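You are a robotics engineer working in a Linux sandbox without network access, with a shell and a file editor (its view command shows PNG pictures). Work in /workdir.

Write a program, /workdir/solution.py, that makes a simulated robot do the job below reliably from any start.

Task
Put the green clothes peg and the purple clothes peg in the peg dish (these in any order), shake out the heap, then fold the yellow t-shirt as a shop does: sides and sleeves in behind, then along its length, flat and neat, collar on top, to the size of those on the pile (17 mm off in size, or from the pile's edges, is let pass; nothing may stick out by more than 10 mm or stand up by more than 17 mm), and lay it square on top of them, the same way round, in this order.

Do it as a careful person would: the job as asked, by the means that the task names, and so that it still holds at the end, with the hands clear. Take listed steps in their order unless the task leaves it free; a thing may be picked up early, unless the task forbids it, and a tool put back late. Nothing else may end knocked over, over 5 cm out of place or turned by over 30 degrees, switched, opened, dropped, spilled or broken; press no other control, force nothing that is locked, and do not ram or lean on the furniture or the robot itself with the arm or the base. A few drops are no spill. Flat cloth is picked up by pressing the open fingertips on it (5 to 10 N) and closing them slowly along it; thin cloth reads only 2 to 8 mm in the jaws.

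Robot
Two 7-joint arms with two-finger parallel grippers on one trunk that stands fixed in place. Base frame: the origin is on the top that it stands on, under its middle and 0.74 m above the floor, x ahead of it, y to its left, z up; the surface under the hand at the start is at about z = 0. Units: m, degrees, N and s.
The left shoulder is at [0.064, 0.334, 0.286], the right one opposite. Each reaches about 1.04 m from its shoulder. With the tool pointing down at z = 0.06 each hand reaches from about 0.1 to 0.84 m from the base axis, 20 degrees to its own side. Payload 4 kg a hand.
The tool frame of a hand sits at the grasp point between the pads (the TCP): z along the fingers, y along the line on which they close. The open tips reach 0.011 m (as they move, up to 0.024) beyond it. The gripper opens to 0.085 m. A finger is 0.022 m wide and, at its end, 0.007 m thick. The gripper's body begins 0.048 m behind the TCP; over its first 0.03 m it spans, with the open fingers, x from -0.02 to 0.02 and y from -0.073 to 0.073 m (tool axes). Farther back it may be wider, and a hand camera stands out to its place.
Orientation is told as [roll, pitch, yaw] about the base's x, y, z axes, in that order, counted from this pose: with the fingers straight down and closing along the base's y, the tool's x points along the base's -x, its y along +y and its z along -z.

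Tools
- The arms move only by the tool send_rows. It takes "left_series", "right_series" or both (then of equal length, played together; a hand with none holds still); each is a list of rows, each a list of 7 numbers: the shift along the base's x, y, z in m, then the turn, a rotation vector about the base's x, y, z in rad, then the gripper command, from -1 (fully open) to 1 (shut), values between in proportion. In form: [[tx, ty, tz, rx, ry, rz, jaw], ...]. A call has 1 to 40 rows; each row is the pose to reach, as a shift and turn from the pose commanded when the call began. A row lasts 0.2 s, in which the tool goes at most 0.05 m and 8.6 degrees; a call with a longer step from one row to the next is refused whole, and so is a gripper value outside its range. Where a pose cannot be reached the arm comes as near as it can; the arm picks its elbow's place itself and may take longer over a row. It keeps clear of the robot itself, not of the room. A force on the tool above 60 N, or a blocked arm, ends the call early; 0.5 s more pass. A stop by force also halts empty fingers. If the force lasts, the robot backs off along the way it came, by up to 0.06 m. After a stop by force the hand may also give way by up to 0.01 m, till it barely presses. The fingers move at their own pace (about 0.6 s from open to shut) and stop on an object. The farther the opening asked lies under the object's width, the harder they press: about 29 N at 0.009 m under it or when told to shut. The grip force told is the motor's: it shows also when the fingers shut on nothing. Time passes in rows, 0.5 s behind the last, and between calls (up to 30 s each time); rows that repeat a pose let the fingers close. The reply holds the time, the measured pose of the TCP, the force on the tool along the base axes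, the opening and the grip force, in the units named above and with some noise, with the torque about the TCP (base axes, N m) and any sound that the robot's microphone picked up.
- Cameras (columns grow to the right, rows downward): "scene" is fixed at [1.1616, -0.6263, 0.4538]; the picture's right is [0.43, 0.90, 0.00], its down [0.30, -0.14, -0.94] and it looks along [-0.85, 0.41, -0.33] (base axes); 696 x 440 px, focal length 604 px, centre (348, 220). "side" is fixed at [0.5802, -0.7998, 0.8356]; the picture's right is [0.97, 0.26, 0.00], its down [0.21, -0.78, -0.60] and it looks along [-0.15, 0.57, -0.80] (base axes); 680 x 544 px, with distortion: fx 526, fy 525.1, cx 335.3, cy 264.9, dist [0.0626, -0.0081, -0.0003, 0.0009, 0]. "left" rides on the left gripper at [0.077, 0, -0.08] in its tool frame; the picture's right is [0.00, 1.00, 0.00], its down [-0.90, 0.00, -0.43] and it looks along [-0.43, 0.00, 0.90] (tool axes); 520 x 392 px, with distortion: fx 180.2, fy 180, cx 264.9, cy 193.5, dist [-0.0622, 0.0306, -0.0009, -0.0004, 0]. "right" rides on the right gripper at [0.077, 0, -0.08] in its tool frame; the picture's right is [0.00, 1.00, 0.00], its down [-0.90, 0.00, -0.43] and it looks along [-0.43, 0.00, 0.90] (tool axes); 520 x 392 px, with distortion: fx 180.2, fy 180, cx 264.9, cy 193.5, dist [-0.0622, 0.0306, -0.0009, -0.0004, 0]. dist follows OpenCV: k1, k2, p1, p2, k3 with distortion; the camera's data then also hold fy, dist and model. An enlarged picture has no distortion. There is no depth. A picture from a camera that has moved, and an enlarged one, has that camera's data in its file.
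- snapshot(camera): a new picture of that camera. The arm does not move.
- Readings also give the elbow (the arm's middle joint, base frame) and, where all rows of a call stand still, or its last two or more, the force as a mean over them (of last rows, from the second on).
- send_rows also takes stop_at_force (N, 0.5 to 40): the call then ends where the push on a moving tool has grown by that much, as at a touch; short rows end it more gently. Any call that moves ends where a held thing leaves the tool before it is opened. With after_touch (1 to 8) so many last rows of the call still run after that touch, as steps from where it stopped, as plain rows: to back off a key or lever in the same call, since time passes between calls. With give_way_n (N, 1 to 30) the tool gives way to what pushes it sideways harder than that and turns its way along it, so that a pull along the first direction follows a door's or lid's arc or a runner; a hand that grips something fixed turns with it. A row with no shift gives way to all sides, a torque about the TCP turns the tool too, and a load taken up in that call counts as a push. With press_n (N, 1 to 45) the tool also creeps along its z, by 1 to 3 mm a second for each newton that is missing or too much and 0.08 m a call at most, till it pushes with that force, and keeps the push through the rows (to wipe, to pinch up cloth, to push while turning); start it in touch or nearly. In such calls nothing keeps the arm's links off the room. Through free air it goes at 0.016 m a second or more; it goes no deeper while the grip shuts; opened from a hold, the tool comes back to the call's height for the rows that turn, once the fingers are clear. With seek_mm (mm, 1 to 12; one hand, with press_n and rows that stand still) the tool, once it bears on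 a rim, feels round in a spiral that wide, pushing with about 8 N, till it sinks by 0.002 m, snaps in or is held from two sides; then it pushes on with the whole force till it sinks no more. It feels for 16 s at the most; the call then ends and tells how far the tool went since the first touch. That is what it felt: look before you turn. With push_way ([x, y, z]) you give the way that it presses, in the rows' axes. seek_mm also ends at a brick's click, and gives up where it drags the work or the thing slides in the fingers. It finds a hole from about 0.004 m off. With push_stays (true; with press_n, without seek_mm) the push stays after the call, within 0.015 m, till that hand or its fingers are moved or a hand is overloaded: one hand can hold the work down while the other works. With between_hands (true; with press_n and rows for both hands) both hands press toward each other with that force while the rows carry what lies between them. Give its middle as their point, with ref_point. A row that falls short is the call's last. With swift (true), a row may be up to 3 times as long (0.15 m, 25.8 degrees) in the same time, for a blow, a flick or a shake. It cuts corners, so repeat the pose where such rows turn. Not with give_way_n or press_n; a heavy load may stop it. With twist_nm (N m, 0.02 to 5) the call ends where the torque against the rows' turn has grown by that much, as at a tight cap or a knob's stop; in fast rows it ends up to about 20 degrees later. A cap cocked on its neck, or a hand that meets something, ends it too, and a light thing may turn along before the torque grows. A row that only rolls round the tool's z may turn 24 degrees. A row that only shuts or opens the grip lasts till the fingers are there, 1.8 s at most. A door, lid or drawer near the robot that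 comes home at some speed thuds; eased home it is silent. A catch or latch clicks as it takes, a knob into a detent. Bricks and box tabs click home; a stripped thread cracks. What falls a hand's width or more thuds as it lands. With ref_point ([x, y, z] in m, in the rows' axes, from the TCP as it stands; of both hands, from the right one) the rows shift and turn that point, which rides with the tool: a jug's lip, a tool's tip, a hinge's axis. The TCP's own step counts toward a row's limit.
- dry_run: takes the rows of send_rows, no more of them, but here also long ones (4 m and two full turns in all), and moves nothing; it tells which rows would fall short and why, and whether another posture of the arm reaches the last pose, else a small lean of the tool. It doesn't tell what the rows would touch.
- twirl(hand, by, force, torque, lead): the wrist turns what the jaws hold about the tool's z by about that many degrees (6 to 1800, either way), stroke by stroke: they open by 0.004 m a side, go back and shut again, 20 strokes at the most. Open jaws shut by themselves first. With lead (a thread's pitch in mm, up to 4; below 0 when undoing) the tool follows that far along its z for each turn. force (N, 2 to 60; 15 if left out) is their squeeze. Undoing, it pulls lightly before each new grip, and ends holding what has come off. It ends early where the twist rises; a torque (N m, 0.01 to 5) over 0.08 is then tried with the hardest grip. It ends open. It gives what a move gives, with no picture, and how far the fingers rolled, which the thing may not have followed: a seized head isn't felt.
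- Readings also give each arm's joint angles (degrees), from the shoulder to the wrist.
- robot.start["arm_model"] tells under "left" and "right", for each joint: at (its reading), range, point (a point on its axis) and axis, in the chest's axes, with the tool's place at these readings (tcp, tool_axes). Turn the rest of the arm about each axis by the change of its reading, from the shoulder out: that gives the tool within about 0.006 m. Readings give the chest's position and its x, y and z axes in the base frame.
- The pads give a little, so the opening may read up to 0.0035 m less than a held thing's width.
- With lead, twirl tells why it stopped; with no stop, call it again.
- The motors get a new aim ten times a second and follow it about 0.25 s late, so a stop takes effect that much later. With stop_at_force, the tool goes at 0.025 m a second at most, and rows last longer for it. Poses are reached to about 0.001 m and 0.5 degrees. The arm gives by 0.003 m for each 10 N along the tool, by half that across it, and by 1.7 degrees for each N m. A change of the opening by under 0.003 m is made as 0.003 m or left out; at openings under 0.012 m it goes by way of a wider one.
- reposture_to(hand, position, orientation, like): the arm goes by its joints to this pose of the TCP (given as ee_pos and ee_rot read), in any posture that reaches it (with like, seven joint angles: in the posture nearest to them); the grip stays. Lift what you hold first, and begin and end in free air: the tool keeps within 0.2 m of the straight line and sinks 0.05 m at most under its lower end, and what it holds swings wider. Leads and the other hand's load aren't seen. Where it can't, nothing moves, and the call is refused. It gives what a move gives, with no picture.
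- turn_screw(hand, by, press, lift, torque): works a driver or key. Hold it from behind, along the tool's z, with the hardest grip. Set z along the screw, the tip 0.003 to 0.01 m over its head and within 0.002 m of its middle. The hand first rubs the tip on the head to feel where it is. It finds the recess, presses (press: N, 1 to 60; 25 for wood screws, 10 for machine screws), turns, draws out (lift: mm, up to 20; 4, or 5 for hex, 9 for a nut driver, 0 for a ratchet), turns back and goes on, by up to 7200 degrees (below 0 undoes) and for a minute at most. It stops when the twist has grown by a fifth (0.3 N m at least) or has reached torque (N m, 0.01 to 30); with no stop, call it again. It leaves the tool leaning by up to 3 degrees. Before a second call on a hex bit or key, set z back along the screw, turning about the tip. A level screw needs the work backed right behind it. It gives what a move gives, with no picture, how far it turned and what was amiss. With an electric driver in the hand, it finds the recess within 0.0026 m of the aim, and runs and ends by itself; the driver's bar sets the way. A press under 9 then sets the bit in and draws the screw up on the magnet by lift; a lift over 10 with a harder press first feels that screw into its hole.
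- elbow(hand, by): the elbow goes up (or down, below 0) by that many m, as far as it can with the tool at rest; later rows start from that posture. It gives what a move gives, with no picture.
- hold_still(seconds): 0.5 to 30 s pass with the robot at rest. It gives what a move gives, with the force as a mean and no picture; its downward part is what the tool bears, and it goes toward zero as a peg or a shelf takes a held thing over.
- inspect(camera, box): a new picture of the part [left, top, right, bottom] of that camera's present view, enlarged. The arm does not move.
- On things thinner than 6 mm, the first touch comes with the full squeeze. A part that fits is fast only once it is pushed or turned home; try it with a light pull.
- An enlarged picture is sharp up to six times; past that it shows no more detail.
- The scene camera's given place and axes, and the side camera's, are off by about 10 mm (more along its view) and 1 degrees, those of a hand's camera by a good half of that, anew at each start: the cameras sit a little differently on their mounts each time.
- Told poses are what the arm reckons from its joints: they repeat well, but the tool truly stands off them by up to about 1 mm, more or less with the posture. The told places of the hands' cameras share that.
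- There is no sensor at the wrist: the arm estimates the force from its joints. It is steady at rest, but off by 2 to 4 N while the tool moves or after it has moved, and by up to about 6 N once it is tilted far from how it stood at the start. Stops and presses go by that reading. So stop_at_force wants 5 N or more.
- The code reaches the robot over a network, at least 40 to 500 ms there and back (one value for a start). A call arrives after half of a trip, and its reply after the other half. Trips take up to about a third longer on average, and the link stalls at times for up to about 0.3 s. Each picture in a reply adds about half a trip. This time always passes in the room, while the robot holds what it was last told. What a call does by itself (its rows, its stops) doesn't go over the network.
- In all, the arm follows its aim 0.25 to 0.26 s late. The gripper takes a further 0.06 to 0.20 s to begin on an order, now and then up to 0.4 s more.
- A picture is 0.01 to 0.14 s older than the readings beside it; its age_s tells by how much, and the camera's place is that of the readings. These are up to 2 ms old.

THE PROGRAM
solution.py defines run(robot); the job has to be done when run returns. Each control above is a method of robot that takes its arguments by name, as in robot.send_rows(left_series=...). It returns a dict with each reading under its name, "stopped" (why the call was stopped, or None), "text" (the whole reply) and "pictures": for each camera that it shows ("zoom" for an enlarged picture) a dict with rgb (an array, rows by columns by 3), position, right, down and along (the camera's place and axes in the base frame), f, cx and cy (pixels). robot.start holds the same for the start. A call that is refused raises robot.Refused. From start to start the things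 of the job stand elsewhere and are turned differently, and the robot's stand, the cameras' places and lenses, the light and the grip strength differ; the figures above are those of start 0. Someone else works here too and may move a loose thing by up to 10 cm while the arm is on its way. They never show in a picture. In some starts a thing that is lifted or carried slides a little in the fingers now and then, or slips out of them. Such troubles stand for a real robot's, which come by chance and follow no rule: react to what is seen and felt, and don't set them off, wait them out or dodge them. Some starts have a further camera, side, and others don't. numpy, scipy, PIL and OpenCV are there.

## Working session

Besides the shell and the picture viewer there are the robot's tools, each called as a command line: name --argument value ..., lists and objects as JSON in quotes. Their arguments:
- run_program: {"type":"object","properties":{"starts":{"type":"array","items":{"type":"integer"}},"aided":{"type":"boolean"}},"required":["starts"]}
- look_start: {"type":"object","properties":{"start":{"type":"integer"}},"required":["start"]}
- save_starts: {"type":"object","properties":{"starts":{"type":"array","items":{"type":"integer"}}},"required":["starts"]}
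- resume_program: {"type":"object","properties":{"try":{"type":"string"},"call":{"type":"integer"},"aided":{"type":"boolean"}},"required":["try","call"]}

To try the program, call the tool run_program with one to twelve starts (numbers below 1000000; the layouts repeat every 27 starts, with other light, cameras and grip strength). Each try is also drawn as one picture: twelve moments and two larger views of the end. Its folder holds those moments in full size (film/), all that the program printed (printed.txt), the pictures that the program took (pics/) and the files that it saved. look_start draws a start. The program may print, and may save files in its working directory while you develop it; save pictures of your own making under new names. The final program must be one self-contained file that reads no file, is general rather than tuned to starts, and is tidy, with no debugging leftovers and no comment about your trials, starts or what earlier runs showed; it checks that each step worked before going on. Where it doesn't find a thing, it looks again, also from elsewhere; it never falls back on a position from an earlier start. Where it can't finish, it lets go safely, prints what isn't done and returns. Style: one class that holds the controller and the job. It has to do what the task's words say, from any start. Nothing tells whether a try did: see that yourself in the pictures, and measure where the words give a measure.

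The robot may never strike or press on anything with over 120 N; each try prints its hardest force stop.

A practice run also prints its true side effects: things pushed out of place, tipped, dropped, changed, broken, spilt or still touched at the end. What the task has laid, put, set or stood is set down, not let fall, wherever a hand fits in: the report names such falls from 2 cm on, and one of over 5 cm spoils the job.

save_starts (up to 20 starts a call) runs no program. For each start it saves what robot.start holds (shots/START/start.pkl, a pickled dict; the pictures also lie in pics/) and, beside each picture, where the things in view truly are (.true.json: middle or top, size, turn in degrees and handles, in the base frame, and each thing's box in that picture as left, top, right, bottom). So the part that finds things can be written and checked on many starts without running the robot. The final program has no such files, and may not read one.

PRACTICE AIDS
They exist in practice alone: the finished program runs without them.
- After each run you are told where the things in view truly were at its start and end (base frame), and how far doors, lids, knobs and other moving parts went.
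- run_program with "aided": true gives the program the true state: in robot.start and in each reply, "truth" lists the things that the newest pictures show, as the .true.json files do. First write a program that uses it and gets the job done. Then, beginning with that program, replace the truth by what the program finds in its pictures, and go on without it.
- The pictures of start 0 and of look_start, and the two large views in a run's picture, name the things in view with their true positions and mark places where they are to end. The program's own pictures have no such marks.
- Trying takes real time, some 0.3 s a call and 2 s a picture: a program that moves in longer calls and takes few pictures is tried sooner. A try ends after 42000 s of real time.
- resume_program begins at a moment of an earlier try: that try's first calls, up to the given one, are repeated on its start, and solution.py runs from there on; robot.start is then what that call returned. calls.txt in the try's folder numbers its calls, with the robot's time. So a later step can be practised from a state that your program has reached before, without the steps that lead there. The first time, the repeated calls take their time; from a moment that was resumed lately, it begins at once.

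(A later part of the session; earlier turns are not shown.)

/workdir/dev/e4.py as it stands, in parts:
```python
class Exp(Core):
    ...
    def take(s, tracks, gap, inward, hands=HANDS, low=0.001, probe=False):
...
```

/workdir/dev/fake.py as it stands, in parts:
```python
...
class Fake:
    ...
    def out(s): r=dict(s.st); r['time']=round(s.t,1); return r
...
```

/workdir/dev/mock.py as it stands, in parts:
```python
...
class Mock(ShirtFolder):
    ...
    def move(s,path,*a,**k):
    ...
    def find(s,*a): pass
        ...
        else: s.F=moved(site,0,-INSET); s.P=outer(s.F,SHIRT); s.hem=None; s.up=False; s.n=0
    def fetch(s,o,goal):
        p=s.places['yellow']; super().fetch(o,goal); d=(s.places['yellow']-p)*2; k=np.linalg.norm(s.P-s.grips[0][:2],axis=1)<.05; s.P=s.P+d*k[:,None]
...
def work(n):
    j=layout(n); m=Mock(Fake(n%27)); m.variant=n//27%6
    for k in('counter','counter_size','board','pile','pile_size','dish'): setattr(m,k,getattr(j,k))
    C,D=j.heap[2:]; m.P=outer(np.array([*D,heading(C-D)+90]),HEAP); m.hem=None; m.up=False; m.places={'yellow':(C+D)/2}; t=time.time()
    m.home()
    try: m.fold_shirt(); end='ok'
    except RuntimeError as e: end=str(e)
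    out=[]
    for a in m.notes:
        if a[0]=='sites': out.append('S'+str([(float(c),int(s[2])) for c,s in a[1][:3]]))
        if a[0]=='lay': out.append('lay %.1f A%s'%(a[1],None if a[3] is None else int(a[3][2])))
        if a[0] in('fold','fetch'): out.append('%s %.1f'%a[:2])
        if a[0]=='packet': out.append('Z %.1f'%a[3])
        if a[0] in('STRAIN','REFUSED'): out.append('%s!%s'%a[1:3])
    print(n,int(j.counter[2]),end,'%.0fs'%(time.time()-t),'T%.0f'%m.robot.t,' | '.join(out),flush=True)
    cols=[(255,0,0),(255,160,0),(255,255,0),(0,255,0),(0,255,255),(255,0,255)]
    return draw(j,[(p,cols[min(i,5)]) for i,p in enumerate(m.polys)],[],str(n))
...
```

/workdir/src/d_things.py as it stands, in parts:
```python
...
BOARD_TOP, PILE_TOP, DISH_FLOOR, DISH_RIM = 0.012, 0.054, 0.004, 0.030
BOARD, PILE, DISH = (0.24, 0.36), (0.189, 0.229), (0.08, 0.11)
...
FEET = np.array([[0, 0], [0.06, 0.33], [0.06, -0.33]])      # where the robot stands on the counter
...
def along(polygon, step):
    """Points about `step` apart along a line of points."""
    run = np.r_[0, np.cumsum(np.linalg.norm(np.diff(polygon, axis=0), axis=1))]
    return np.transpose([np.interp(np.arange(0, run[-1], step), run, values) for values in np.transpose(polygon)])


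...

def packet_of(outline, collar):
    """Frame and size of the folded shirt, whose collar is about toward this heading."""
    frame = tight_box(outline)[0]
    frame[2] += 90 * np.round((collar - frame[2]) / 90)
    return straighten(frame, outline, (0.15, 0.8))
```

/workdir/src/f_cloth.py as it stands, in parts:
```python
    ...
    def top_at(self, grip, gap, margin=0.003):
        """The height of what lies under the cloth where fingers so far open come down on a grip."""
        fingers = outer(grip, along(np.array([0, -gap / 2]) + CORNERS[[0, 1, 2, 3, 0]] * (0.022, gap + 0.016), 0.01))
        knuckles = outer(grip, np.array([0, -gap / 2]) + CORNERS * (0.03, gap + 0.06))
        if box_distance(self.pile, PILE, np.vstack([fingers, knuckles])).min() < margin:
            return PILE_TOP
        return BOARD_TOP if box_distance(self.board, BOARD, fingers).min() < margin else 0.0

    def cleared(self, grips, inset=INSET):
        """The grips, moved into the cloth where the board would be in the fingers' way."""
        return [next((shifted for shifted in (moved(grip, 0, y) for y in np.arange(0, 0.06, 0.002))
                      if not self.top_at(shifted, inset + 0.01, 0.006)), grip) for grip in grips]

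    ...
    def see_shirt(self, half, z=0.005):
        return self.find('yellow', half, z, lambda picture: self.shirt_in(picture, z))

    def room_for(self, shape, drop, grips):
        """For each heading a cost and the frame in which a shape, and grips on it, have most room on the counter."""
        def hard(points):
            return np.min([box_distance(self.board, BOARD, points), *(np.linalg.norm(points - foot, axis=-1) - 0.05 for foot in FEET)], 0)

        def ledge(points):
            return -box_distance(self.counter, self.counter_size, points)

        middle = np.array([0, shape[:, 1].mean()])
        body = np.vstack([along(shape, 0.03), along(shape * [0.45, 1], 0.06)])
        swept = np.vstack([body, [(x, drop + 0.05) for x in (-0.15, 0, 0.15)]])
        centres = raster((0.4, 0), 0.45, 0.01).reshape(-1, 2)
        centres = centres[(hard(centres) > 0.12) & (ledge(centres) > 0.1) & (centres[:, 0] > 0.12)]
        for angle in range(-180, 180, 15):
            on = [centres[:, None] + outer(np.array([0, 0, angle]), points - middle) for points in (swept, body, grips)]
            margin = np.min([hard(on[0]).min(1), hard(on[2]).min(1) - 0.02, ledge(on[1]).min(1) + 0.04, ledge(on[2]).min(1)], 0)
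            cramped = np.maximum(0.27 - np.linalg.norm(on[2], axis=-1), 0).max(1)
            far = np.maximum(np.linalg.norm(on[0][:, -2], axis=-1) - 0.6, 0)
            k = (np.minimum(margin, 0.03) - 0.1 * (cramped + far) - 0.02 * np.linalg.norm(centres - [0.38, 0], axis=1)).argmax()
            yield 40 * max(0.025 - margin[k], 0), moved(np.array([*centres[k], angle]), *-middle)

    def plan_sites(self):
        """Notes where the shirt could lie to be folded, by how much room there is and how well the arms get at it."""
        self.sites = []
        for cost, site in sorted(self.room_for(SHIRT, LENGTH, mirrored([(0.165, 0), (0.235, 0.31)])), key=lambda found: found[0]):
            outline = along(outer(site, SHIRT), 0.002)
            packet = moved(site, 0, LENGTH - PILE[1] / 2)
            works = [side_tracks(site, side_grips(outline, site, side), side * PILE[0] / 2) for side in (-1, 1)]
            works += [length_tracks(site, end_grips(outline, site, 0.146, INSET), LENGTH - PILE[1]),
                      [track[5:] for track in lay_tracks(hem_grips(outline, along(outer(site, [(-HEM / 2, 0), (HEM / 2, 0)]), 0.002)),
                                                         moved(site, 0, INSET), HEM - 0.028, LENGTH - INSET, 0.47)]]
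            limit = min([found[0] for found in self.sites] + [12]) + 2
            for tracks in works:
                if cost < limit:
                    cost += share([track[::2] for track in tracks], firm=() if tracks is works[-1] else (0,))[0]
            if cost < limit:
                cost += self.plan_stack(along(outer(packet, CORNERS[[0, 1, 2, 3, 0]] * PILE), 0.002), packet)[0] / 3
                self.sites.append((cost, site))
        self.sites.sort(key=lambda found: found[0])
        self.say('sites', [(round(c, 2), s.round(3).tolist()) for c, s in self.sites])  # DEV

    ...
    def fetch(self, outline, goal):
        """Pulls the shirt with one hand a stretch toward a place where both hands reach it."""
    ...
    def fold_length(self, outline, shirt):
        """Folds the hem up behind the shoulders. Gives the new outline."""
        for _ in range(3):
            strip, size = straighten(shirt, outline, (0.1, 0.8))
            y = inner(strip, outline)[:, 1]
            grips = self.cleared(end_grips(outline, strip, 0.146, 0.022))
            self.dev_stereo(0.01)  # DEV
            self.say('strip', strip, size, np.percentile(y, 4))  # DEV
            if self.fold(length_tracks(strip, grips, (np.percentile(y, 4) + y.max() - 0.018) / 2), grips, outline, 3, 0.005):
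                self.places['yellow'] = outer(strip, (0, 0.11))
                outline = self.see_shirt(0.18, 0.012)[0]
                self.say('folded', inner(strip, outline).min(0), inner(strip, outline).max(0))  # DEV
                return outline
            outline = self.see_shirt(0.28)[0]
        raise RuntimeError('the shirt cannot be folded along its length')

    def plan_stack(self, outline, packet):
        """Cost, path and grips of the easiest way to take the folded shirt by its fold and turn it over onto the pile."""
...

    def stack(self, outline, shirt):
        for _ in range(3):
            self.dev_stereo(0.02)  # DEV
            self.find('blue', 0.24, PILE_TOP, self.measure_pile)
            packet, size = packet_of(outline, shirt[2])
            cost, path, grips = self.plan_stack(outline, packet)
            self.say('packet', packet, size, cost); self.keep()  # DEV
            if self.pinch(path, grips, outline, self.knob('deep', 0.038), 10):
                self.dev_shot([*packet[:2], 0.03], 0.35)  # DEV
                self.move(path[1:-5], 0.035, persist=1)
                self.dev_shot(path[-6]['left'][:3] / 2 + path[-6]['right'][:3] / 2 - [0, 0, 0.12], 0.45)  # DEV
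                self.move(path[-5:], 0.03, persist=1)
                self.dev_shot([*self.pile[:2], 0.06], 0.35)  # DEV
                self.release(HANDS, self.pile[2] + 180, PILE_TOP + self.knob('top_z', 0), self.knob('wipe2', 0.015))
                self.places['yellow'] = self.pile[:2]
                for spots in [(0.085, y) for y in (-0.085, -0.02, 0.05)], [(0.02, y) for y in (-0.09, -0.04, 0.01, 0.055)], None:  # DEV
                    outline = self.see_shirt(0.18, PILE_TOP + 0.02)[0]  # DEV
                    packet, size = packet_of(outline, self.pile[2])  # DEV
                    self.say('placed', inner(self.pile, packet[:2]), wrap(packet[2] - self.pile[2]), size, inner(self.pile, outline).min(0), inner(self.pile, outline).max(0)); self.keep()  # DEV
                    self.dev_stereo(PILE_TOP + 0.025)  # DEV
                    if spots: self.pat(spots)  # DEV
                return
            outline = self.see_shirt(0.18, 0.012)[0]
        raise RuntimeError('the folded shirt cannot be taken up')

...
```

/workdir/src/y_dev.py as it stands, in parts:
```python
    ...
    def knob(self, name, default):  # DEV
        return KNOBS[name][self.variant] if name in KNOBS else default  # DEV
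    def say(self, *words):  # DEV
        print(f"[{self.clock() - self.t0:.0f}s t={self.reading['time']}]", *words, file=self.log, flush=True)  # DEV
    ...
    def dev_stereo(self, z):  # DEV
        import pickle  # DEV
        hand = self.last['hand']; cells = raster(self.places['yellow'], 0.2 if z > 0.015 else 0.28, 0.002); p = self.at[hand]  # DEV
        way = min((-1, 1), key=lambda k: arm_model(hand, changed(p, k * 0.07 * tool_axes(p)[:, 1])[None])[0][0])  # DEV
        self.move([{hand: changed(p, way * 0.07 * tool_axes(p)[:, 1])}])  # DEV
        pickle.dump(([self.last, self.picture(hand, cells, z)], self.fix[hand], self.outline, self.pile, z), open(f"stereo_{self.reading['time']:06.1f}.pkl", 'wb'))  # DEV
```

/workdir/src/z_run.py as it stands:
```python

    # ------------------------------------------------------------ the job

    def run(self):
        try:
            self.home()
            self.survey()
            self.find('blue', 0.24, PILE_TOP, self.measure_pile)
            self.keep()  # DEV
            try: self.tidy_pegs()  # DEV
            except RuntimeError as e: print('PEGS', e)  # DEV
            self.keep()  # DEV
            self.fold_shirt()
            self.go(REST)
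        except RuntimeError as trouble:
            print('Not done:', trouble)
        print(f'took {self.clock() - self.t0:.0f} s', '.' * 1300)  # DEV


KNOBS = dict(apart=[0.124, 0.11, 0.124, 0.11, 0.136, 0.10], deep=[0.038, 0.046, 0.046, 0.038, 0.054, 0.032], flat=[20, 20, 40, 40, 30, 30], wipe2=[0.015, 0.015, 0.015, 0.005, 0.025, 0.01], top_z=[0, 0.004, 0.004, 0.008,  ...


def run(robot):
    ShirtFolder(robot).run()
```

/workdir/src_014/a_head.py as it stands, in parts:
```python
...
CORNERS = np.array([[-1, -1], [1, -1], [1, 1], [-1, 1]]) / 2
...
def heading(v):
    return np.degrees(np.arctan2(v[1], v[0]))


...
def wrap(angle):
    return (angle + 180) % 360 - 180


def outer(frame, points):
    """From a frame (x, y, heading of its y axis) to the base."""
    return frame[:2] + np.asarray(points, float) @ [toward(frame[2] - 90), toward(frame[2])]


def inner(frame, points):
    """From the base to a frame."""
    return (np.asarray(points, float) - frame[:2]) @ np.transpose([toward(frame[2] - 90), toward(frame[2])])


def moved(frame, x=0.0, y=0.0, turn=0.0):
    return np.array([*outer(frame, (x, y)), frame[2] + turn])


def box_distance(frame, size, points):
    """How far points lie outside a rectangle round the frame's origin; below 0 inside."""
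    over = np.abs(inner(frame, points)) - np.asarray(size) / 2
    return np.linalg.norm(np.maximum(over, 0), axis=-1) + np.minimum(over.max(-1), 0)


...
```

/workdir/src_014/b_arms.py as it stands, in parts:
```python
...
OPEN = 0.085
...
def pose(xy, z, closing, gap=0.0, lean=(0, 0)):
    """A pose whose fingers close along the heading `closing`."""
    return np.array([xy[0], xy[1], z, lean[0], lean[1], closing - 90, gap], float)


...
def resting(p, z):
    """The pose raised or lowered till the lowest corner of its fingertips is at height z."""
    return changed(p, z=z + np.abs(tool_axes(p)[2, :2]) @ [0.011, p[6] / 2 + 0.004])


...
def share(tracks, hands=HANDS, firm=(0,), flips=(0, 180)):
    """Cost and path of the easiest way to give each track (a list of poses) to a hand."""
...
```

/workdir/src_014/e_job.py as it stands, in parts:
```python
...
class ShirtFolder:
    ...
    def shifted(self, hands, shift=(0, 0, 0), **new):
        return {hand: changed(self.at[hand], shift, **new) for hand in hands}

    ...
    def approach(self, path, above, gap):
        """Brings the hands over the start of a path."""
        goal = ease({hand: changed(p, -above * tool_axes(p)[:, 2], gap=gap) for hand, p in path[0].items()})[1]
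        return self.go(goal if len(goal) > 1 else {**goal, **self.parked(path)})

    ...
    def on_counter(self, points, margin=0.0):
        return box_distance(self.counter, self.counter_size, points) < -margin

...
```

```bash
cat /tmp/bash_jobs.1000/d28f800c2585/stdout /tmp/bash_jobs.1000/d28f800c2585/stderr
```

```text
1324 lines
0 67s c1.1 A-135 board 52 ledge 34 [0/0 0/0 | 0/0 0/0 | 0/6 0/6 | 0/0 0/24 Z1.7] ;; c1.1 A-150 board 52 ledge 39 [0/0 0/0 | 0/0 0/0 | 0/5 0/5 | 0/5 0/18 Z1.7]
1 52s c4.4 A120 board 48 ledge -4 [0/17 0/0 | 0/0 0/0 | 0/6 0/6 | 0/12 0/12 Z6.0] ;; c4.6 A165 board -1 ledge -25 [0/0 0/0 | 0/0 -11/41 | 0/6 0/6 | 0/12 0/12 Z1.9]
2 62s c4.9 A-135 board 33 ledge 18 [0/0 0/0 | 0/0 0/30 | 0/6 0/6 | 0/6 0/12 Z8.0] ;; c5.8 A-150 board 16 ledge 1 [-12/6 0/0 | 0/0 0/6 | 0/5 0/5 | 0/11 0/11 Z8.1]
3 43s c4.2 A120 board 28 ledge -4 [0/17 0/0 | 0/0 0/0 | 0/6 0/6 | 0/12 0/12 Z6.2] ;; c4.8 A60 board 58 ledge 16 [0/36 0/6 | 0/0 0/0 | 0/0 0/12 | 0/18 0/48 Z6.5]
4 20s c2.8 A-60 board 63 ledge 90 [0/11 0/0 | 0/17 -6/12 | 0/24 0/6 | 0/24 0/0 Z1.5] ;; c4.0 A-75 board 66 ledge 31 [0/6 0/0 | 0/24 -12/5 | 0/18 0/5 | 0/24 0/0 Z1.6]
5 52s c1.2 A-135 board 56 ledge 35 [0/0 0/0 | 0/0 0/0 | 0/0 0/12 | 0/6 0/18 Z2.1] ;; c1.7 A-75 board 60 ledge 62 [0/0 0/0 | 0/12 0/18 | 0/6 0/6 | 0/24 0/0 Z1.8]
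6 43s c3.3 A0 board 27 ledge 9 [0/0 0/0 | 0/0 0/0 | 0/6 0/18 | 0/12 0/12 Z1.9] ;; c4.4 A165 board 40 ledge -15 [0/0 0/0 | 0/0 -11/30 | 0/6 0/6 | 0/12 0/12 Z1.8]
7 40s c5.0 A30 board 13 ledge -13 [0/12 -6/6 | 0/0 0/6 | -6/5 0/5 | -6/5 0/42 Z3.0] ;; c5.5 A-150 board 27 ledge 48 [0/0 0/6 | 0/36 0/6 | 0/0 0/11 | 0/11 0/29 Z2.0]
8 46s c3.1 A-60 board 53 ledge 72 [0/0 0/30 | 0/23 0/0 | 0/18 0/6 | 0/18 0/6 Z4.1] ;; c3.9 A-105 board 51 ledge 36 [0/0 0/0 | 0/30 0/12 | 0/17 -6/6 | 0/12 0/12 Z4.4]
9 50s c4.9 A165 board -1 ledge -25 [0/0 0/0 | 0/0 -11/36 | 0/6 0/6 | 0/12 0/12 Z1.9] ;; c5.1 A60 board 53 ledge 6 [0/36 0/6 | 0/0 0/0 | 0/0 0/12 | 0/18 0/0 Z6.4]
10 57s c2.4 A-120 board 30 ledge 29 [0/0 0/0 | 0/24 0/12 | 0/12 0/0 | 0/6 0/30 Z1.8] ;; c2.8 A-150 board 94 ledge 28 [0/0 0/0 | 0/0 -6/30 | 0/5 0/5 | 0/5 0/29 Z2.0]
11 50s c3.3 A45 board 59 ledge 25 [0/24 0/6 | 0/0 0/6 | 0/18 0/24 | -5/6 0/42 Z3.2] ;; c3.6 A-150 board 34 ledge 18 [0/0 0/0 | 0/0 -6/30 | 0/0 0/11 | 0/5 0/29 Z1.8]
12 56s c2.8 A45 board 44 ledge 25 [0/24 0/6 | 0/0 0/6 | 0/12 0/24 | -5/0 0/36 Z3.4] ;; c2.9 A-120 board 24 ledge 29 [0/0 0/0 | 0/24 0/12 | 0/6 0/18 | -6/0 0/18 Z1.8]
13 69s c1.4 A-150 board 77 ledge 78 [0/0 0/0 | 0/0 0/0 | 0/0 0/11 | 0/0 0/23 Z2.3] ;; c1.8 A-120 board 50 ledge 39 [0/0 0/0 | 0/6 0/0 | 0/6 -5/5 | 0/0 0/24 Z2.2]
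14 30s c2.0 A-60 board 55 ledge 82 [0/5 0/0 | 0/17 0/12 | 0/18 0/0 | 0/24 0/0 Z1.6] ;; c3.5 A-75 board 95 ledge 30 [0/0 0/0 | 0/18 -5/12 | 0/12 0/0 | 0/24 0/0 Z1.8]
15 53s c1.4 A-135 board 52 ledge 35 [0/0 0/0 | 0/0 0/6 | 0/0 0/12 | 0/6 0/18 Z2.1] ;; c1.9 A-150 board 54 ledge 33 [0/6 0/0 | 0/0 0/0 | 0/5 0/5 | 0/5 0/18 Z2.1]
16 71s c1.1 A-135 board 123 ledge 34 [0/0 0/0 | 0/0 0/0 | 0/0 0/12 | 0/0 0/24 Z1.6] ;; c1.4 A165 board 73 ledge 45 [0/6 0/0 | 0/0 0/0 | 0/6 0/6 | 0/18 0/6 Z1.9]
17 54s c2.3 A-120 board 32 ledge 29 [0/0 0/0 | 0/18 0/6 | 0/12 0/0 | 0/6 0/30 Z1.9] ;; c2.5 A-150 board 97 ledge 28 [0/0 0/0 | 0/0 -6/30 | 0/0 0/11 | 0/5 0/29 Z2.0]
18 57s c2.8 A45 board 44 ledge 25 [0/24 0/6 | 0/0 0/6 | 0/12 0/24 | -5/0 0/36 Z3.4] ;; c2.9 A-120 board 28 ledge 29 [0/0 0/0 | 0/24 0/12 | 0/6 0/18 | -6/0 0/18 Z1.8]
19 64s c2.8 A-135 board 72 ledge 12 [0/0 0/0 | 0/0 0/30 | 0/0 0/12 | 0/6 0/18 Z2.0] ;; c3.5 A-45 board 79 ledge 5 [0/6 0/0 | 0/6 0/24 | 0/24 0/12 | 0/0 0/18 Z3.4]
20 63s c2.8 A-135 board 136 ledge 10 [0/0 0/0 | 0/0 0/18 | 0/0 0/12 | 0/6 0/12 Z3.6] ;; c3.1 A-150 board 44 ledge 14 [0/0 0/6 | 0/0 0/6 | 0/5 0/5 | 0/5 0/18 Z3.8]
21 39s c4.3 A15 board 37 ledge -15 [0/0 0/17 | 0/0 0/0 | 0/18 0/18 | 0/18 0/6 Z1.8] ;; c4.5 A30 board 6 ledge -13 [0/12 0/0 | 0/0 0/6 | 0/11 -5/17 | 0/6 0/42 Z2.5]
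22 67s c2.0 A-120 board 36 ledge 29 [0/0 0/0 | 0/18 0/0 | 0/12 0/0 | 0/6 0/30 Z1.9] ;; c2.1 A-150 board 104 ledge 38 [0/0 0/0 | 0/0 0/30 | 0/5 0/5 | 0/0 0/23 Z2.0]
23 57s c4.6 A165 board 0 ledge -25 [0/0 0/0 | 0/0 -11/30 | 0/6 0/6 | 0/12 0/12 Z1.8] ;; c5.3 A-180 board 19 ledge -1 [0/0 0/0 | 0/6 -5/36 | 0/6 0/6 | 0/18 0/6 Z1.7]
24 62s c1.2 A-135 board 50 ledge 42 [0/0 0/0 | 0/0 0/0 | 0/0 0/12 | 0/12 0/12 Z2.1] ;; c1.5 A-120 board 48 ledge 38 [0/0 0/0 | 0/12 0/12 | 0/6 0/6 | 0/12 0/12 Z2.0]
25 54s c3.2 A30 board 17 ledge -3 [0/6 0/0 | 0/0 0/6 | 0/5 0/17 | 0/0 0/29 Z2.6] ;; c4.3 A120 board 46 ledge -4 [0/17 0/0 | 0/0 0/0 | 0/6 0/6 | 0/12 0/12 Z5.9]
26 43s c5.0 A30 board 9 ledge -13 [0/18 -6/6 | 0/0 0/6 | -5/17 0/0 | -6/5 0/42 Z3.1] ;; c6.2 A105 board 38 ledge 9 [0/36 0/0 | 0/0 0/0 | 0/6 0/6 | 0/12 0/11 Z6.9]
8:def show(ims,cols,scale=1,name='cat'): cv2.imwrite(f'/workdir/view/{name}.png',mont([np.ascontiguousarray(np.uint8(np.clip(i,0,255))[:,:,::-1]) for i in ims],cols,scale))
9-def pics(run,kind=None):
10-    out=[];hand=None
11-    for f in sorted(glob.glob(f'/workdir/runs/{run}/pics/*.png')):
12-        k=f[:-4].split('_')[-1]

real	13m38.303s
user	22m11.524s
sys	3m50.402s
```

View /workdir/view/cat.png

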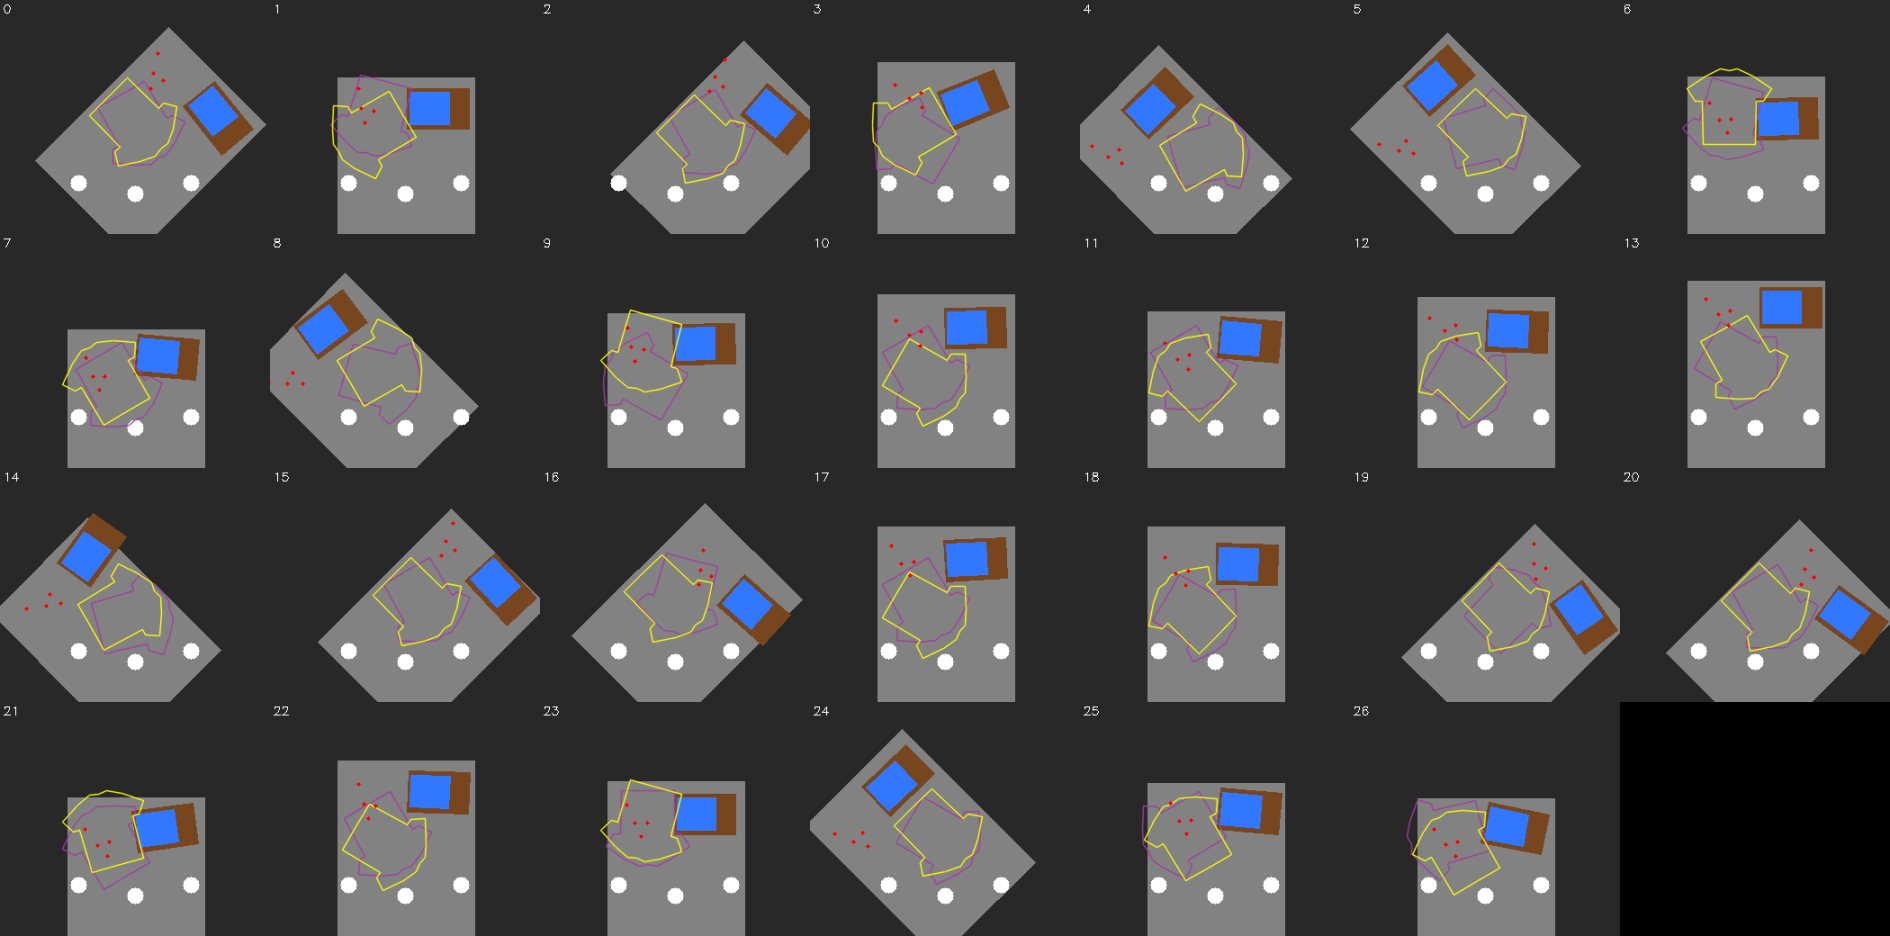

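```bash
cd /workdir && cat > dev/ed.py <<'E'
import re
D='/workdir/src/d_things.py'; F='/workdir/src/f_cloth.py'; B='/workdir/src/b_arms.py'; J='/workdir/src/e_job.py'; Z='/workdir/src/z_run.py'; Y='/workdir/src/y_dev.py'; V='/workdir/src/c_vision.py'
def sub(f,a,b,n=1):
    s=open(f).read(); assert a in s,(f,a); open(f,'w').write(s.replace(a,b) if n==0 else s.replace(a,b,n))
def cut(f,a,b,new):
    s=open(f).read(); i=s.index(a); j=s.index(b,i) if b else len(s); open(f,'w').write(s[:i]+new+s[j:])
def knobs(text):
    s=open(Z).read(); open(Z,'w').write(re.sub(r'KNOBS = .*','KNOBS = dict('+text+')  # DEV',s))
E
cd dev && python3 - <<'E'
from ed import *
sub(F,'''where the board would be in the fingers' way."""''','''till the fingers stand on the counter and clear of the board."""''')
sub(F,"if not self.top_at(shifted, inset + 0.01, 0.006)), grip)","if self.on_counter(shifted[:2]) and not self.top_at(shifted, inset + 0.01, 0.006)), grip)")
sub(F,"cost += self.plan_stack(along(outer(packet, CORNERS[[0, 1, 2, 3, 0]] * PILE), 0.002), packet)[0] / 3","cost += min(self.plan_stack(packet_outline(packet), packet)[0], 5) / 3")
sub(D,"def packet_of(",'''def packet_outline(frame):
    return along(outer(frame, CORNERS[[0, 1, 2, 3, 0]] * PILE), 0.002)


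def packet_of(''')
sub(F,"    def stack(self, outline, shirt):\n        for _ in range(3):\n",'''    def swing(self, packet, limit):
        """Turns the folded shirt on the counter under two fingertips if it is then easier to take. Gives its heading."""
        best = limit, None, packet
        for turn, shift in itertools.product((-120, -60, 60, 120), (-0.04, -0.1)):
            goal = moved(packet, 0, shift, turn)
            if self.clearance(goal[:2]) > 0.15 and abs(wrap(self.pile[2] + 180 - goal[2])) < 100:
                middle = moved(packet, 0, 0.7 * shift, 0.3 * turn)
                cost, path = share([[pose(frame, 0.004, frame[2] + 90, OPEN) for frame in (packet, middle, goal)]], firm=(0, 1, 2))
                cost += abs(turn) / 200 + self.plan_stack(packet_outline(goal), goal)[0]
                best = min(best, (cost, path, goal), key=lambda found: found[0])
        cost, path, goal = best
        self.say('swing', limit, cost, packet, goal)  # DEV
        if path and self.approach(path, 0.07, OPEN):
            path = [{hand: resting(p, 0.004) for hand, p in poses.items()} for poses in path]
            self.move(path[:1], 0.015)
            self.move(path, 0.012)
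            self.move([self.shifted(path[0], z=0.08)], 0.02)
            self.places['yellow'] = goal[:2]
        return goal[2]

    def stack(self, outline, shirt):
        self.find('blue', 0.24, PILE_TOP, self.measure_pile)
        packet = packet_of(outline, shirt[2])[0]
        cost = self.plan_stack(outline, packet)[0]
        if cost > self.knob('swing', 3):
            shirt = np.array([0, 0, self.swing(packet, cost + self.knob('urge', 0))])
            outline = self.see_shirt(0.18, 0.012)[0]
        for _ in range(3):
''')
sub(F,'''        def hard(points):
            return np.min([box_distance(self.board, BOARD, points), *(np.linalg.norm(points - foot, axis=-1) - 0.05 for foot in FEET)], 0)

''','')
sub(F,"hard(","self.clearance(",0)
sub(F,"    def room_for(",'''    def clearance(self, points):
        """How far points on the counter are from the board and from the robot's feet."""
        return np.min([box_distance(self.board, BOARD, points), *(np.linalg.norm(points - foot, axis=-1) - 0.05 for foot in FEET)], 0)

    def room_for(''')
sub(F,"            self.dev_stereo(0.02)  # DEV\n            self.find('blue', 0.24, PILE_TOP, self.measure_pile)\n","            self.dev_stereo(0.02)  # DEV\n")
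sub(F,"        self.find('blue', 0.24, PILE_TOP, self.measure_pile)\n        packet = packet_of","        self.find('blue', 0.24, PILE_TOP, self.measure_pile)\n        packet = packet_of")
sub(F,"                self.say('folded',","                self.dev_stereo(0.02)  # DEV\n                self.say('folded',")
sub(F,"        for _ in range(3):\n            self.dev_stereo(0.02)  # DEV\n","            self.dev_stereo(0.02)  # DEV\n        for _ in range(3):\n")
s=open(Z).read(); open(Z,'w').write(s.replace("KNOBS = dict(","KNOBS = dict(swing=[3] * 5 + [0], urge=[0] * 5 + [9], "))
sub('mock.py',"    def fetch(s,o,goal):","    def swing(s,packet,limit):\n        a=super().swing(packet,limit); s.P=outer(np.array([*s.places['yellow'],a]),inner(packet,s.P)); return a\n    def fetch(s,o,goal):")
sub('mock.py',"if a[0]=='packet'","if a[0]=='swing': out.append('swing %.1f %.1f %d'%(a[1],a[2],a[4][2]-a[3][2]))\n        if a[0]=='packet'")
E
cd .. && python3 dev/build.py && cd dev && timeout 570 python3 mock.py 163 196 63 85 120 155
```

```text
1355 lines
163 0 ok 72s T161 S[(4.03, 105), (4.1, 120), (4.61, 165)] | lay 1.0 A120 | lay 5.2 A165 | fold 0.1 | fold 1.5 | fold 0.5 | Z 1.9
196 0 ok 74s T181 S[(4.97, 105), (5.18, 30), (5.74, -150)] | lay 2.4 A0 | lay 6.9 A30 | fold 0.7 | fold 0.2 | fold 1.3 | swing 3.6 2.7 -120 | Z 1.9 | release!5/8 l1 r30 o7
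63 0 ok 70s T163 S[(4.3, 60), (4.85, 105), (4.93, 165)] | lay 1.9 A120 | draw_out!11/18 l0 r19 o0 | lay 6.5 A165 | fold 0.1 | fold 1.4 | fold 0.5 | Z 1.9
85 45 ok 77s T175 S[(2.9, -60), (4.16, -75), (4.45, 150)] | lay 4.8 A-45 | fetch 0.4 | lay 1.7 A-15 | lay 3.6 A-60 | fold 0.5 | fold 1.4 | fold 0.7 | Z 1.8
120 0 ok 79s T160 S[(2.66, 60), (2.67, 45), (2.79, -120)] | lay 1.7 A-60 | lay 3.4 A-150 | fold 0.0 | fold 1.4 | fold 0.6 | Z 1.6
155 -45 ok 88s T171 S[(3.08, 75), (3.17, 45), (3.25, -135)] | lay 1.0 A75 | lay 3.7 A150 | fold 0.9 | fold 0.0 | fold 0.6 | swing 120.9 12.2 60 | Z 11.7 | stack!9/10 l65 r0 o1 | release!1/8 l75 r0 o5
```

```bash
cd /workdir/dev && timeout 570 python3 mock.py 140 148; cd .. && cp -r src src_015
```

```text
140 45 ok 81s T171 S[(1.44, -135), (1.83, -75), (1.91, -120)] | lay 1.9 A-105 | lay 1.8 A-135 | fold 0.0 | fold 0.1 | fold 0.5 | swing 11.7 2.8 60 | Z 2.4
148 0 ok 99s T169 S[(1.58, -150), (2.02, -120), (2.14, -45)] | lay 1.6 A-105 | lay 1.9 A-150 | fold 0.0 | fold 0.1 | fold 0.5 | swing 12.0 3.2 60 | Z 2.8 | pinch!3/5 l11 r5 o9 | pinch!0/6 l11 r5 o9 | stack!0/21 l9 r1 o9
```

run_program --starts '[163,196,63,85,120,140]' --aided true

```text
start 163: the program ran to its end; ended at 407 s after 219 calls; force stops 0; side effects: none; picture: runs/015_start163/film.png
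truly, at the start (base frame, m): green clothes peg middle [0.4, -0.325, 0.021], turned 0.0 degrees; peg dish top [0.552, -0.325, 0.016], turned -180.0 degrees; purple clothes peg middle [0.45, -0.325, 0.021], turned 0.0 degrees; yellow t-shirt middle [0.504, 0.26, 0.032], its own corners (two of the hem, then the upper outer ends) [[0.48, 0.184, 0.001], [0.499, 0.255, 0.001], [0.614, 0.271, 0.001], [0.413, 0.236, 0.001]], the middle of its top edge [0.556, 0.33, 0.005], 21% lying open; folded blue t-shirt middle [0.497, -0.144, 0.043], turned 1.0 degrees; peg dish middle [0.552, -0.325, 0.027], turned 0.0 degrees; laundry board middle [0.495, -0.195, 0.006], turned 0.0 degrees; folded red t-shirt middle [0.495, -0.136, 0.022], turned -1.0 degrees
truly, at the end (base frame, m): green clothes peg middle [0.552, -0.341, 0.025], turned -88.0 degrees; peg dish top [0.552, -0.324, 0.016], turned 180.0 degrees; purple clothes peg middle [0.552, -0.309, 0.025], turned 89.0 degrees; yellow t-shirt middle [0.459, 0.198, 0.006], its own corners (two of the hem, then the upper outer ends) [[0.693, 0.256, -0.011], [0.64, 0.043, 0.027], [0.368, 0.254, 0.014], [0.396, 0.407, -0.013]], the middle of its top edge [0.255, 0.222, 0.002], 72% lying open; folded blue t-shirt middle [0.497, -0.144, 0.043], turned 1.0 degrees; peg dish middle [0.552, -0.324, 0.027], turned 0.0 degrees; laundry board middle [0.495, -0.195, 0.006], turned 0.0 degrees; folded red t-shirt middle [0.495, -0.136, 0.022], turned -1.0 degrees
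Not done: a side of the shirt cannot be folded in
took 3489 s ....................................................................................................................................................................................................................................................................................................................................................................................................................................................................................................................................................................................................................................................................................................................................................................................................................................................................................................................................................................................................................................................................................................................................................................................................................................................................................................................................................

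start 196: the program ran to its end; ended at 568 s after 312 calls; force stops 0; side effects: none; picture: runs/015_start196/film.png
truly, at the start (base frame, m): green clothes peg middle [0.285, -0.321, 0.018], turned 142.0 degrees; peg dish top [0.458, -0.322, 0.016], turned 175.0 degrees; purple clothes peg middle [0.356, -0.314, 0.021], turned -5.0 degrees; yellow t-shirt middle [0.302, 0.253, 0.032], its own corners (two of the hem, then the upper outer ends) [[0.296, 0.174, 0.001], [0.298, 0.247, 0.001], [0.407, 0.288, 0.001], [0.218, 0.209, 0.001]], the middle of its top edge [0.337, 0.333, 0.005], 21% lying open; peg dish middle [0.458, -0.322, 0.027], turned -5.0 degrees; folded blue t-shirt middle [0.417, -0.137, 0.043], turned -4.0 degrees; laundry board middle [0.411, -0.188, 0.006], turned -5.0 degrees; folded red t-shirt middle [0.42, -0.13, 0.022], turned -5.0 degrees
truly, at the end (base frame, m): green clothes peg middle [0.454, -0.305, 0.022], turned 47.0 degrees; peg dish top [0.457, -0.323, 0.016], turned 176.0 degrees; purple clothes peg middle [0.456, -0.34, 0.025], turned -94.0 degrees; yellow t-shirt middle [0.429, 0.155, 0.001], its own corners (two of the hem, then the upper outer ends) [[0.248, -0.051, 0.009], [0.179, 0.246, 0.002], [0.487, 0.406, -0.011], [0.585, -0.044, -0.013]], the middle of its top edge [0.589, 0.202, -0.039], 90% lying open; folded blue t-shirt middle [0.417, -0.137, 0.043], turned -4.0 degrees; folded red t-shirt middle [0.42, -0.13, 0.022], turned -5.0 degrees; laundry board middle [0.411, -0.188, 0.006], turned -5.0 degrees; sweets board middle [-0.03, 0.212, -0.151], turned 0.0 degrees; peg dish middle [0.457, -0.323, 0.027], turned -4.0 degrees
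Not done: the shirt does not lie flat
took 6317 s ....................................................................................................................................................................................................................................................................................................................................................................................................................................................................................................................................................................................................................................................................................................................................................................................................................................................................................................................................................................................................................................................................................................................................................................................................................................................................................................................................................

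start 63: the program ran to its end; ended at 403 s after 202 calls; force stops 0; side effects: none; picture: runs/015_start63/film.png
truly, at the start (base frame, m): green clothes peg middle [0.394, -0.302, 0.021], turned 1.0 degrees; peg dish top [0.546, -0.3, 0.016], turned -179.0 degrees; purple clothes peg middle [0.444, -0.301, 0.021], turned 1.0 degrees; yellow t-shirt middle [0.475, 0.26, 0.032], its own corners (two of the hem, then the upper outer ends) [[0.455, 0.184, 0.001], [0.47, 0.255, 0.001], [0.584, 0.277, 0.001], [0.385, 0.232, 0.001]], the middle of its top edge [0.523, 0.333, 0.005], 21% lying open; peg dish middle [0.546, -0.3, 0.027], turned 1.0 degrees; folded blue t-shirt middle [0.488, -0.119, 0.043], turned 2.0 degrees; laundry board middle [0.487, -0.171, 0.006], turned 1.0 degrees; folded red t-shirt middle [0.486, -0.111, 0.022], turned 0.0 degrees
truly, at the end (base frame, m): green clothes peg middle [0.545, -0.315, 0.025], turned -89.0 degrees; peg dish top [0.546, -0.298, 0.016], turned -179.0 degrees; purple clothes peg middle [0.544, -0.284, 0.025], turned -90.0 degrees; yellow t-shirt middle [0.429, 0.171, 0.004], its own corners (two of the hem, then the upper outer ends) [[0.682, 0.275, 0.009], [0.606, -0.024, 0.013], [0.268, -0.026, 0.005], [0.34, 0.368, 0.022]], the middle of its top edge [0.236, 0.215, 0.002], 94% lying open; folded blue t-shirt middle [0.489, -0.117, 0.043], turned -7.0 degrees; folded red t-shirt middle [0.492, -0.113, 0.022], turned -7.0 degrees; laundry board middle [0.487, -0.171, 0.006], turned 1.0 degrees; peg dish middle [0.546, -0.298, 0.027], turned 1.0 degrees
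Not done: a side of the shirt cannot be folded in
took 3267 s ....................................................................................................................................................................................................................................................................................................................................................................................................................................................................................................................................................................................................................................................................................................................................................................................................................................................................................................................................................................................................................................................................................................................................................................................................................................................................................................................................................

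start 85: the program ran to its end; ended at 488 s after 286 calls; force stops 0; side effects: none; picture: runs/015_start85/film.png
truly, at the start (base frame, m): green clothes peg middle [0.551, 0.18, 0.021], turned 44.0 degrees; peg dish top [0.662, 0.253, 0.016], turned 43.0 degrees; purple clothes peg middle [0.587, 0.215, 0.021], turned 44.0 degrees; yellow t-shirt middle [0.213, 0.629, 0.032], its own corners (two of the hem, then the upper outer ends) [[0.256, 0.563, 0.001], [0.213, 0.622, 0.001], [0.274, 0.721, 0.001], [0.174, 0.543, 0.001]], the middle of its top edge [0.191, 0.714, 0.005], 21% lying open; folded blue t-shirt middle [0.494, 0.378, 0.043], turned 45.0 degrees; folded red t-shirt middle [0.488, 0.382, 0.022], turned 44.0 degrees; laundry board middle [0.528, 0.339, 0.006], turned 44.0 degrees
truly, at the end (base frame, m): green clothes peg middle [0.673, 0.245, 0.025], turned 134.0 degrees; peg dish top [0.66, 0.256, 0.016], turned 43.0 degrees; purple clothes peg middle [0.649, 0.269, 0.025], turned 134.0 degrees; yellow t-shirt middle [0.498, 0.375, 0.065], its own corners (two of the hem, then the upper outer ends) [[0.441, 0.396, 0.055], [0.492, 0.433, 0.058], [0.418, 0.396, 0.057], [0.503, 0.419, 0.066]], the middle of its top edge [0.403, 0.467, 0.032], 29% lying open; folded blue t-shirt middle [0.494, 0.378, 0.043], turned 45.0 degrees; folded red t-shirt middle [0.488, 0.382, 0.022], turned 44.0 degrees; laundry board middle [0.528, 0.339, 0.006], turned 44.0 degrees; peg dish middle [0.66, 0.256, 0.027], turned -137.0 degrees
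took 4977 s ....................................................................................................................................................................................................................................................................................................................................................................................................................................................................................................................................................................................................................................................................................................................................................................................................................................................................................................................................................................................................................................................................................................................................................................................................................................................................................................................................................

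start 120: the program ran to its end; ended at 524 s after 272 calls; force stops 0; side effects: none; picture: runs/015_start120/film.png
truly, at the start (base frame, m): green clothes peg middle [0.444, -0.301, 0.018], turned -152.0 degrees; peg dish top [0.604, -0.328, 0.016], turned 178.0 degrees; purple clothes peg middle [0.511, -0.316, 0.021], turned -2.0 degrees; yellow t-shirt middle [0.565, 0.242, 0.032], its own corners (two of the hem, then the upper outer ends) [[0.597, 0.17, 0.001], [0.565, 0.235, 0.001], [0.641, 0.323, 0.001], [0.512, 0.164, 0.001]], the middle of its top edge [0.558, 0.329, 0.005], 21% lying open; folded blue t-shirt middle [0.565, -0.136, 0.043], turned -1.0 degrees; folded red t-shirt middle [0.566, -0.129, 0.022], turned -3.0 degrees; laundry board middle [0.561, -0.188, 0.006], turned -2.0 degrees; peg dish middle [0.604, -0.328, 0.027], turned -2.0 degrees
truly, at the end (base frame, m): green clothes peg middle [0.601, -0.343, 0.022], turned -119.0 degrees; peg dish top [0.604, -0.324, 0.016], turned 178.0 degrees; purple clothes peg middle [0.603, -0.307, 0.025], turned -92.0 degrees; yellow t-shirt middle [0.565, -0.151, 0.066], its own corners (two of the hem, then the upper outer ends) [[0.527, -0.088, 0.056], [0.618, -0.094, 0.058], [0.533, -0.088, 0.062], [0.602, -0.128, 0.062]], the middle of its top edge [0.566, -0.015, 0.05], 30% lying open; folded blue t-shirt middle [0.565, -0.136, 0.043], turned -1.0 degrees; peg dish middle [0.604, -0.324, 0.027], turned -2.0 degrees; laundry board middle [0.561, -0.188, 0.006], turned -2.0 degrees; folded red t-shirt middle [0.566, -0.129, 0.022], turned -3.0 degrees
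took 5208 s ....................................................................................................................................................................................................................................................................................................................................................................................................................................................................................................................................................................................................................................................................................................................................................................................................................................................................................................................................................................................................................................................................................................................................................................................................................................................................................................................................................

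start 140: the program ran to its end; ended at 449 s after 282 calls; force stops 0; side effects: none; picture: runs/015_start140/film.png
truly, at the start (base frame, m): green clothes peg middle [0.671, 0.108, 0.021], turned 41.0 degrees; peg dish top [0.786, 0.207, 0.016], turned -139.0 degrees; purple clothes peg middle [0.709, 0.14, 0.021], turned 41.0 degrees; yellow t-shirt middle [0.25, 0.512, 0.032], its own corners (two of the hem, then the upper outer ends) [[0.309, 0.459, 0.001], [0.252, 0.505, 0.001], [0.285, 0.616, 0.001], [0.234, 0.419, 0.001]], the middle of its top edge [0.207, 0.588, 0.005], 21% lying open; folded blue t-shirt middle [0.626, 0.308, 0.043], turned 42.0 degrees; folded red t-shirt middle [0.622, 0.315, 0.022], turned 40.0 degrees
truly, at the end (base frame, m): green clothes peg middle [0.794, 0.196, 0.025], turned 133.0 degrees; peg dish top [0.783, 0.209, 0.016], turned -140.0 degrees; purple clothes peg middle [0.773, 0.221, 0.025], turned 130.0 degrees; yellow t-shirt middle [0.636, 0.304, 0.066], its own corners (two of the hem, then the upper outer ends) [[0.568, 0.33, 0.055], [0.631, 0.354, 0.056], [0.578, 0.327, 0.073], [0.646, 0.352, 0.067]], the middle of its top edge [0.55, 0.409, 0.038], 29% lying open; folded blue t-shirt middle [0.626, 0.308, 0.043], turned 42.0 degrees; folded red t-shirt middle [0.622, 0.315, 0.022], turned 40.0 degrees; laundry board middle [0.658, 0.268, 0.006], turned 41.0 degrees
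took 4809 s ....................................................................................................................................................................................................................................................................................................................................................................................................................................................................................................................................................................................................................................................................................................................................................................................................................................................................................................................................................................................................................................................................................................................................................................................................................................................................................................................................................
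```

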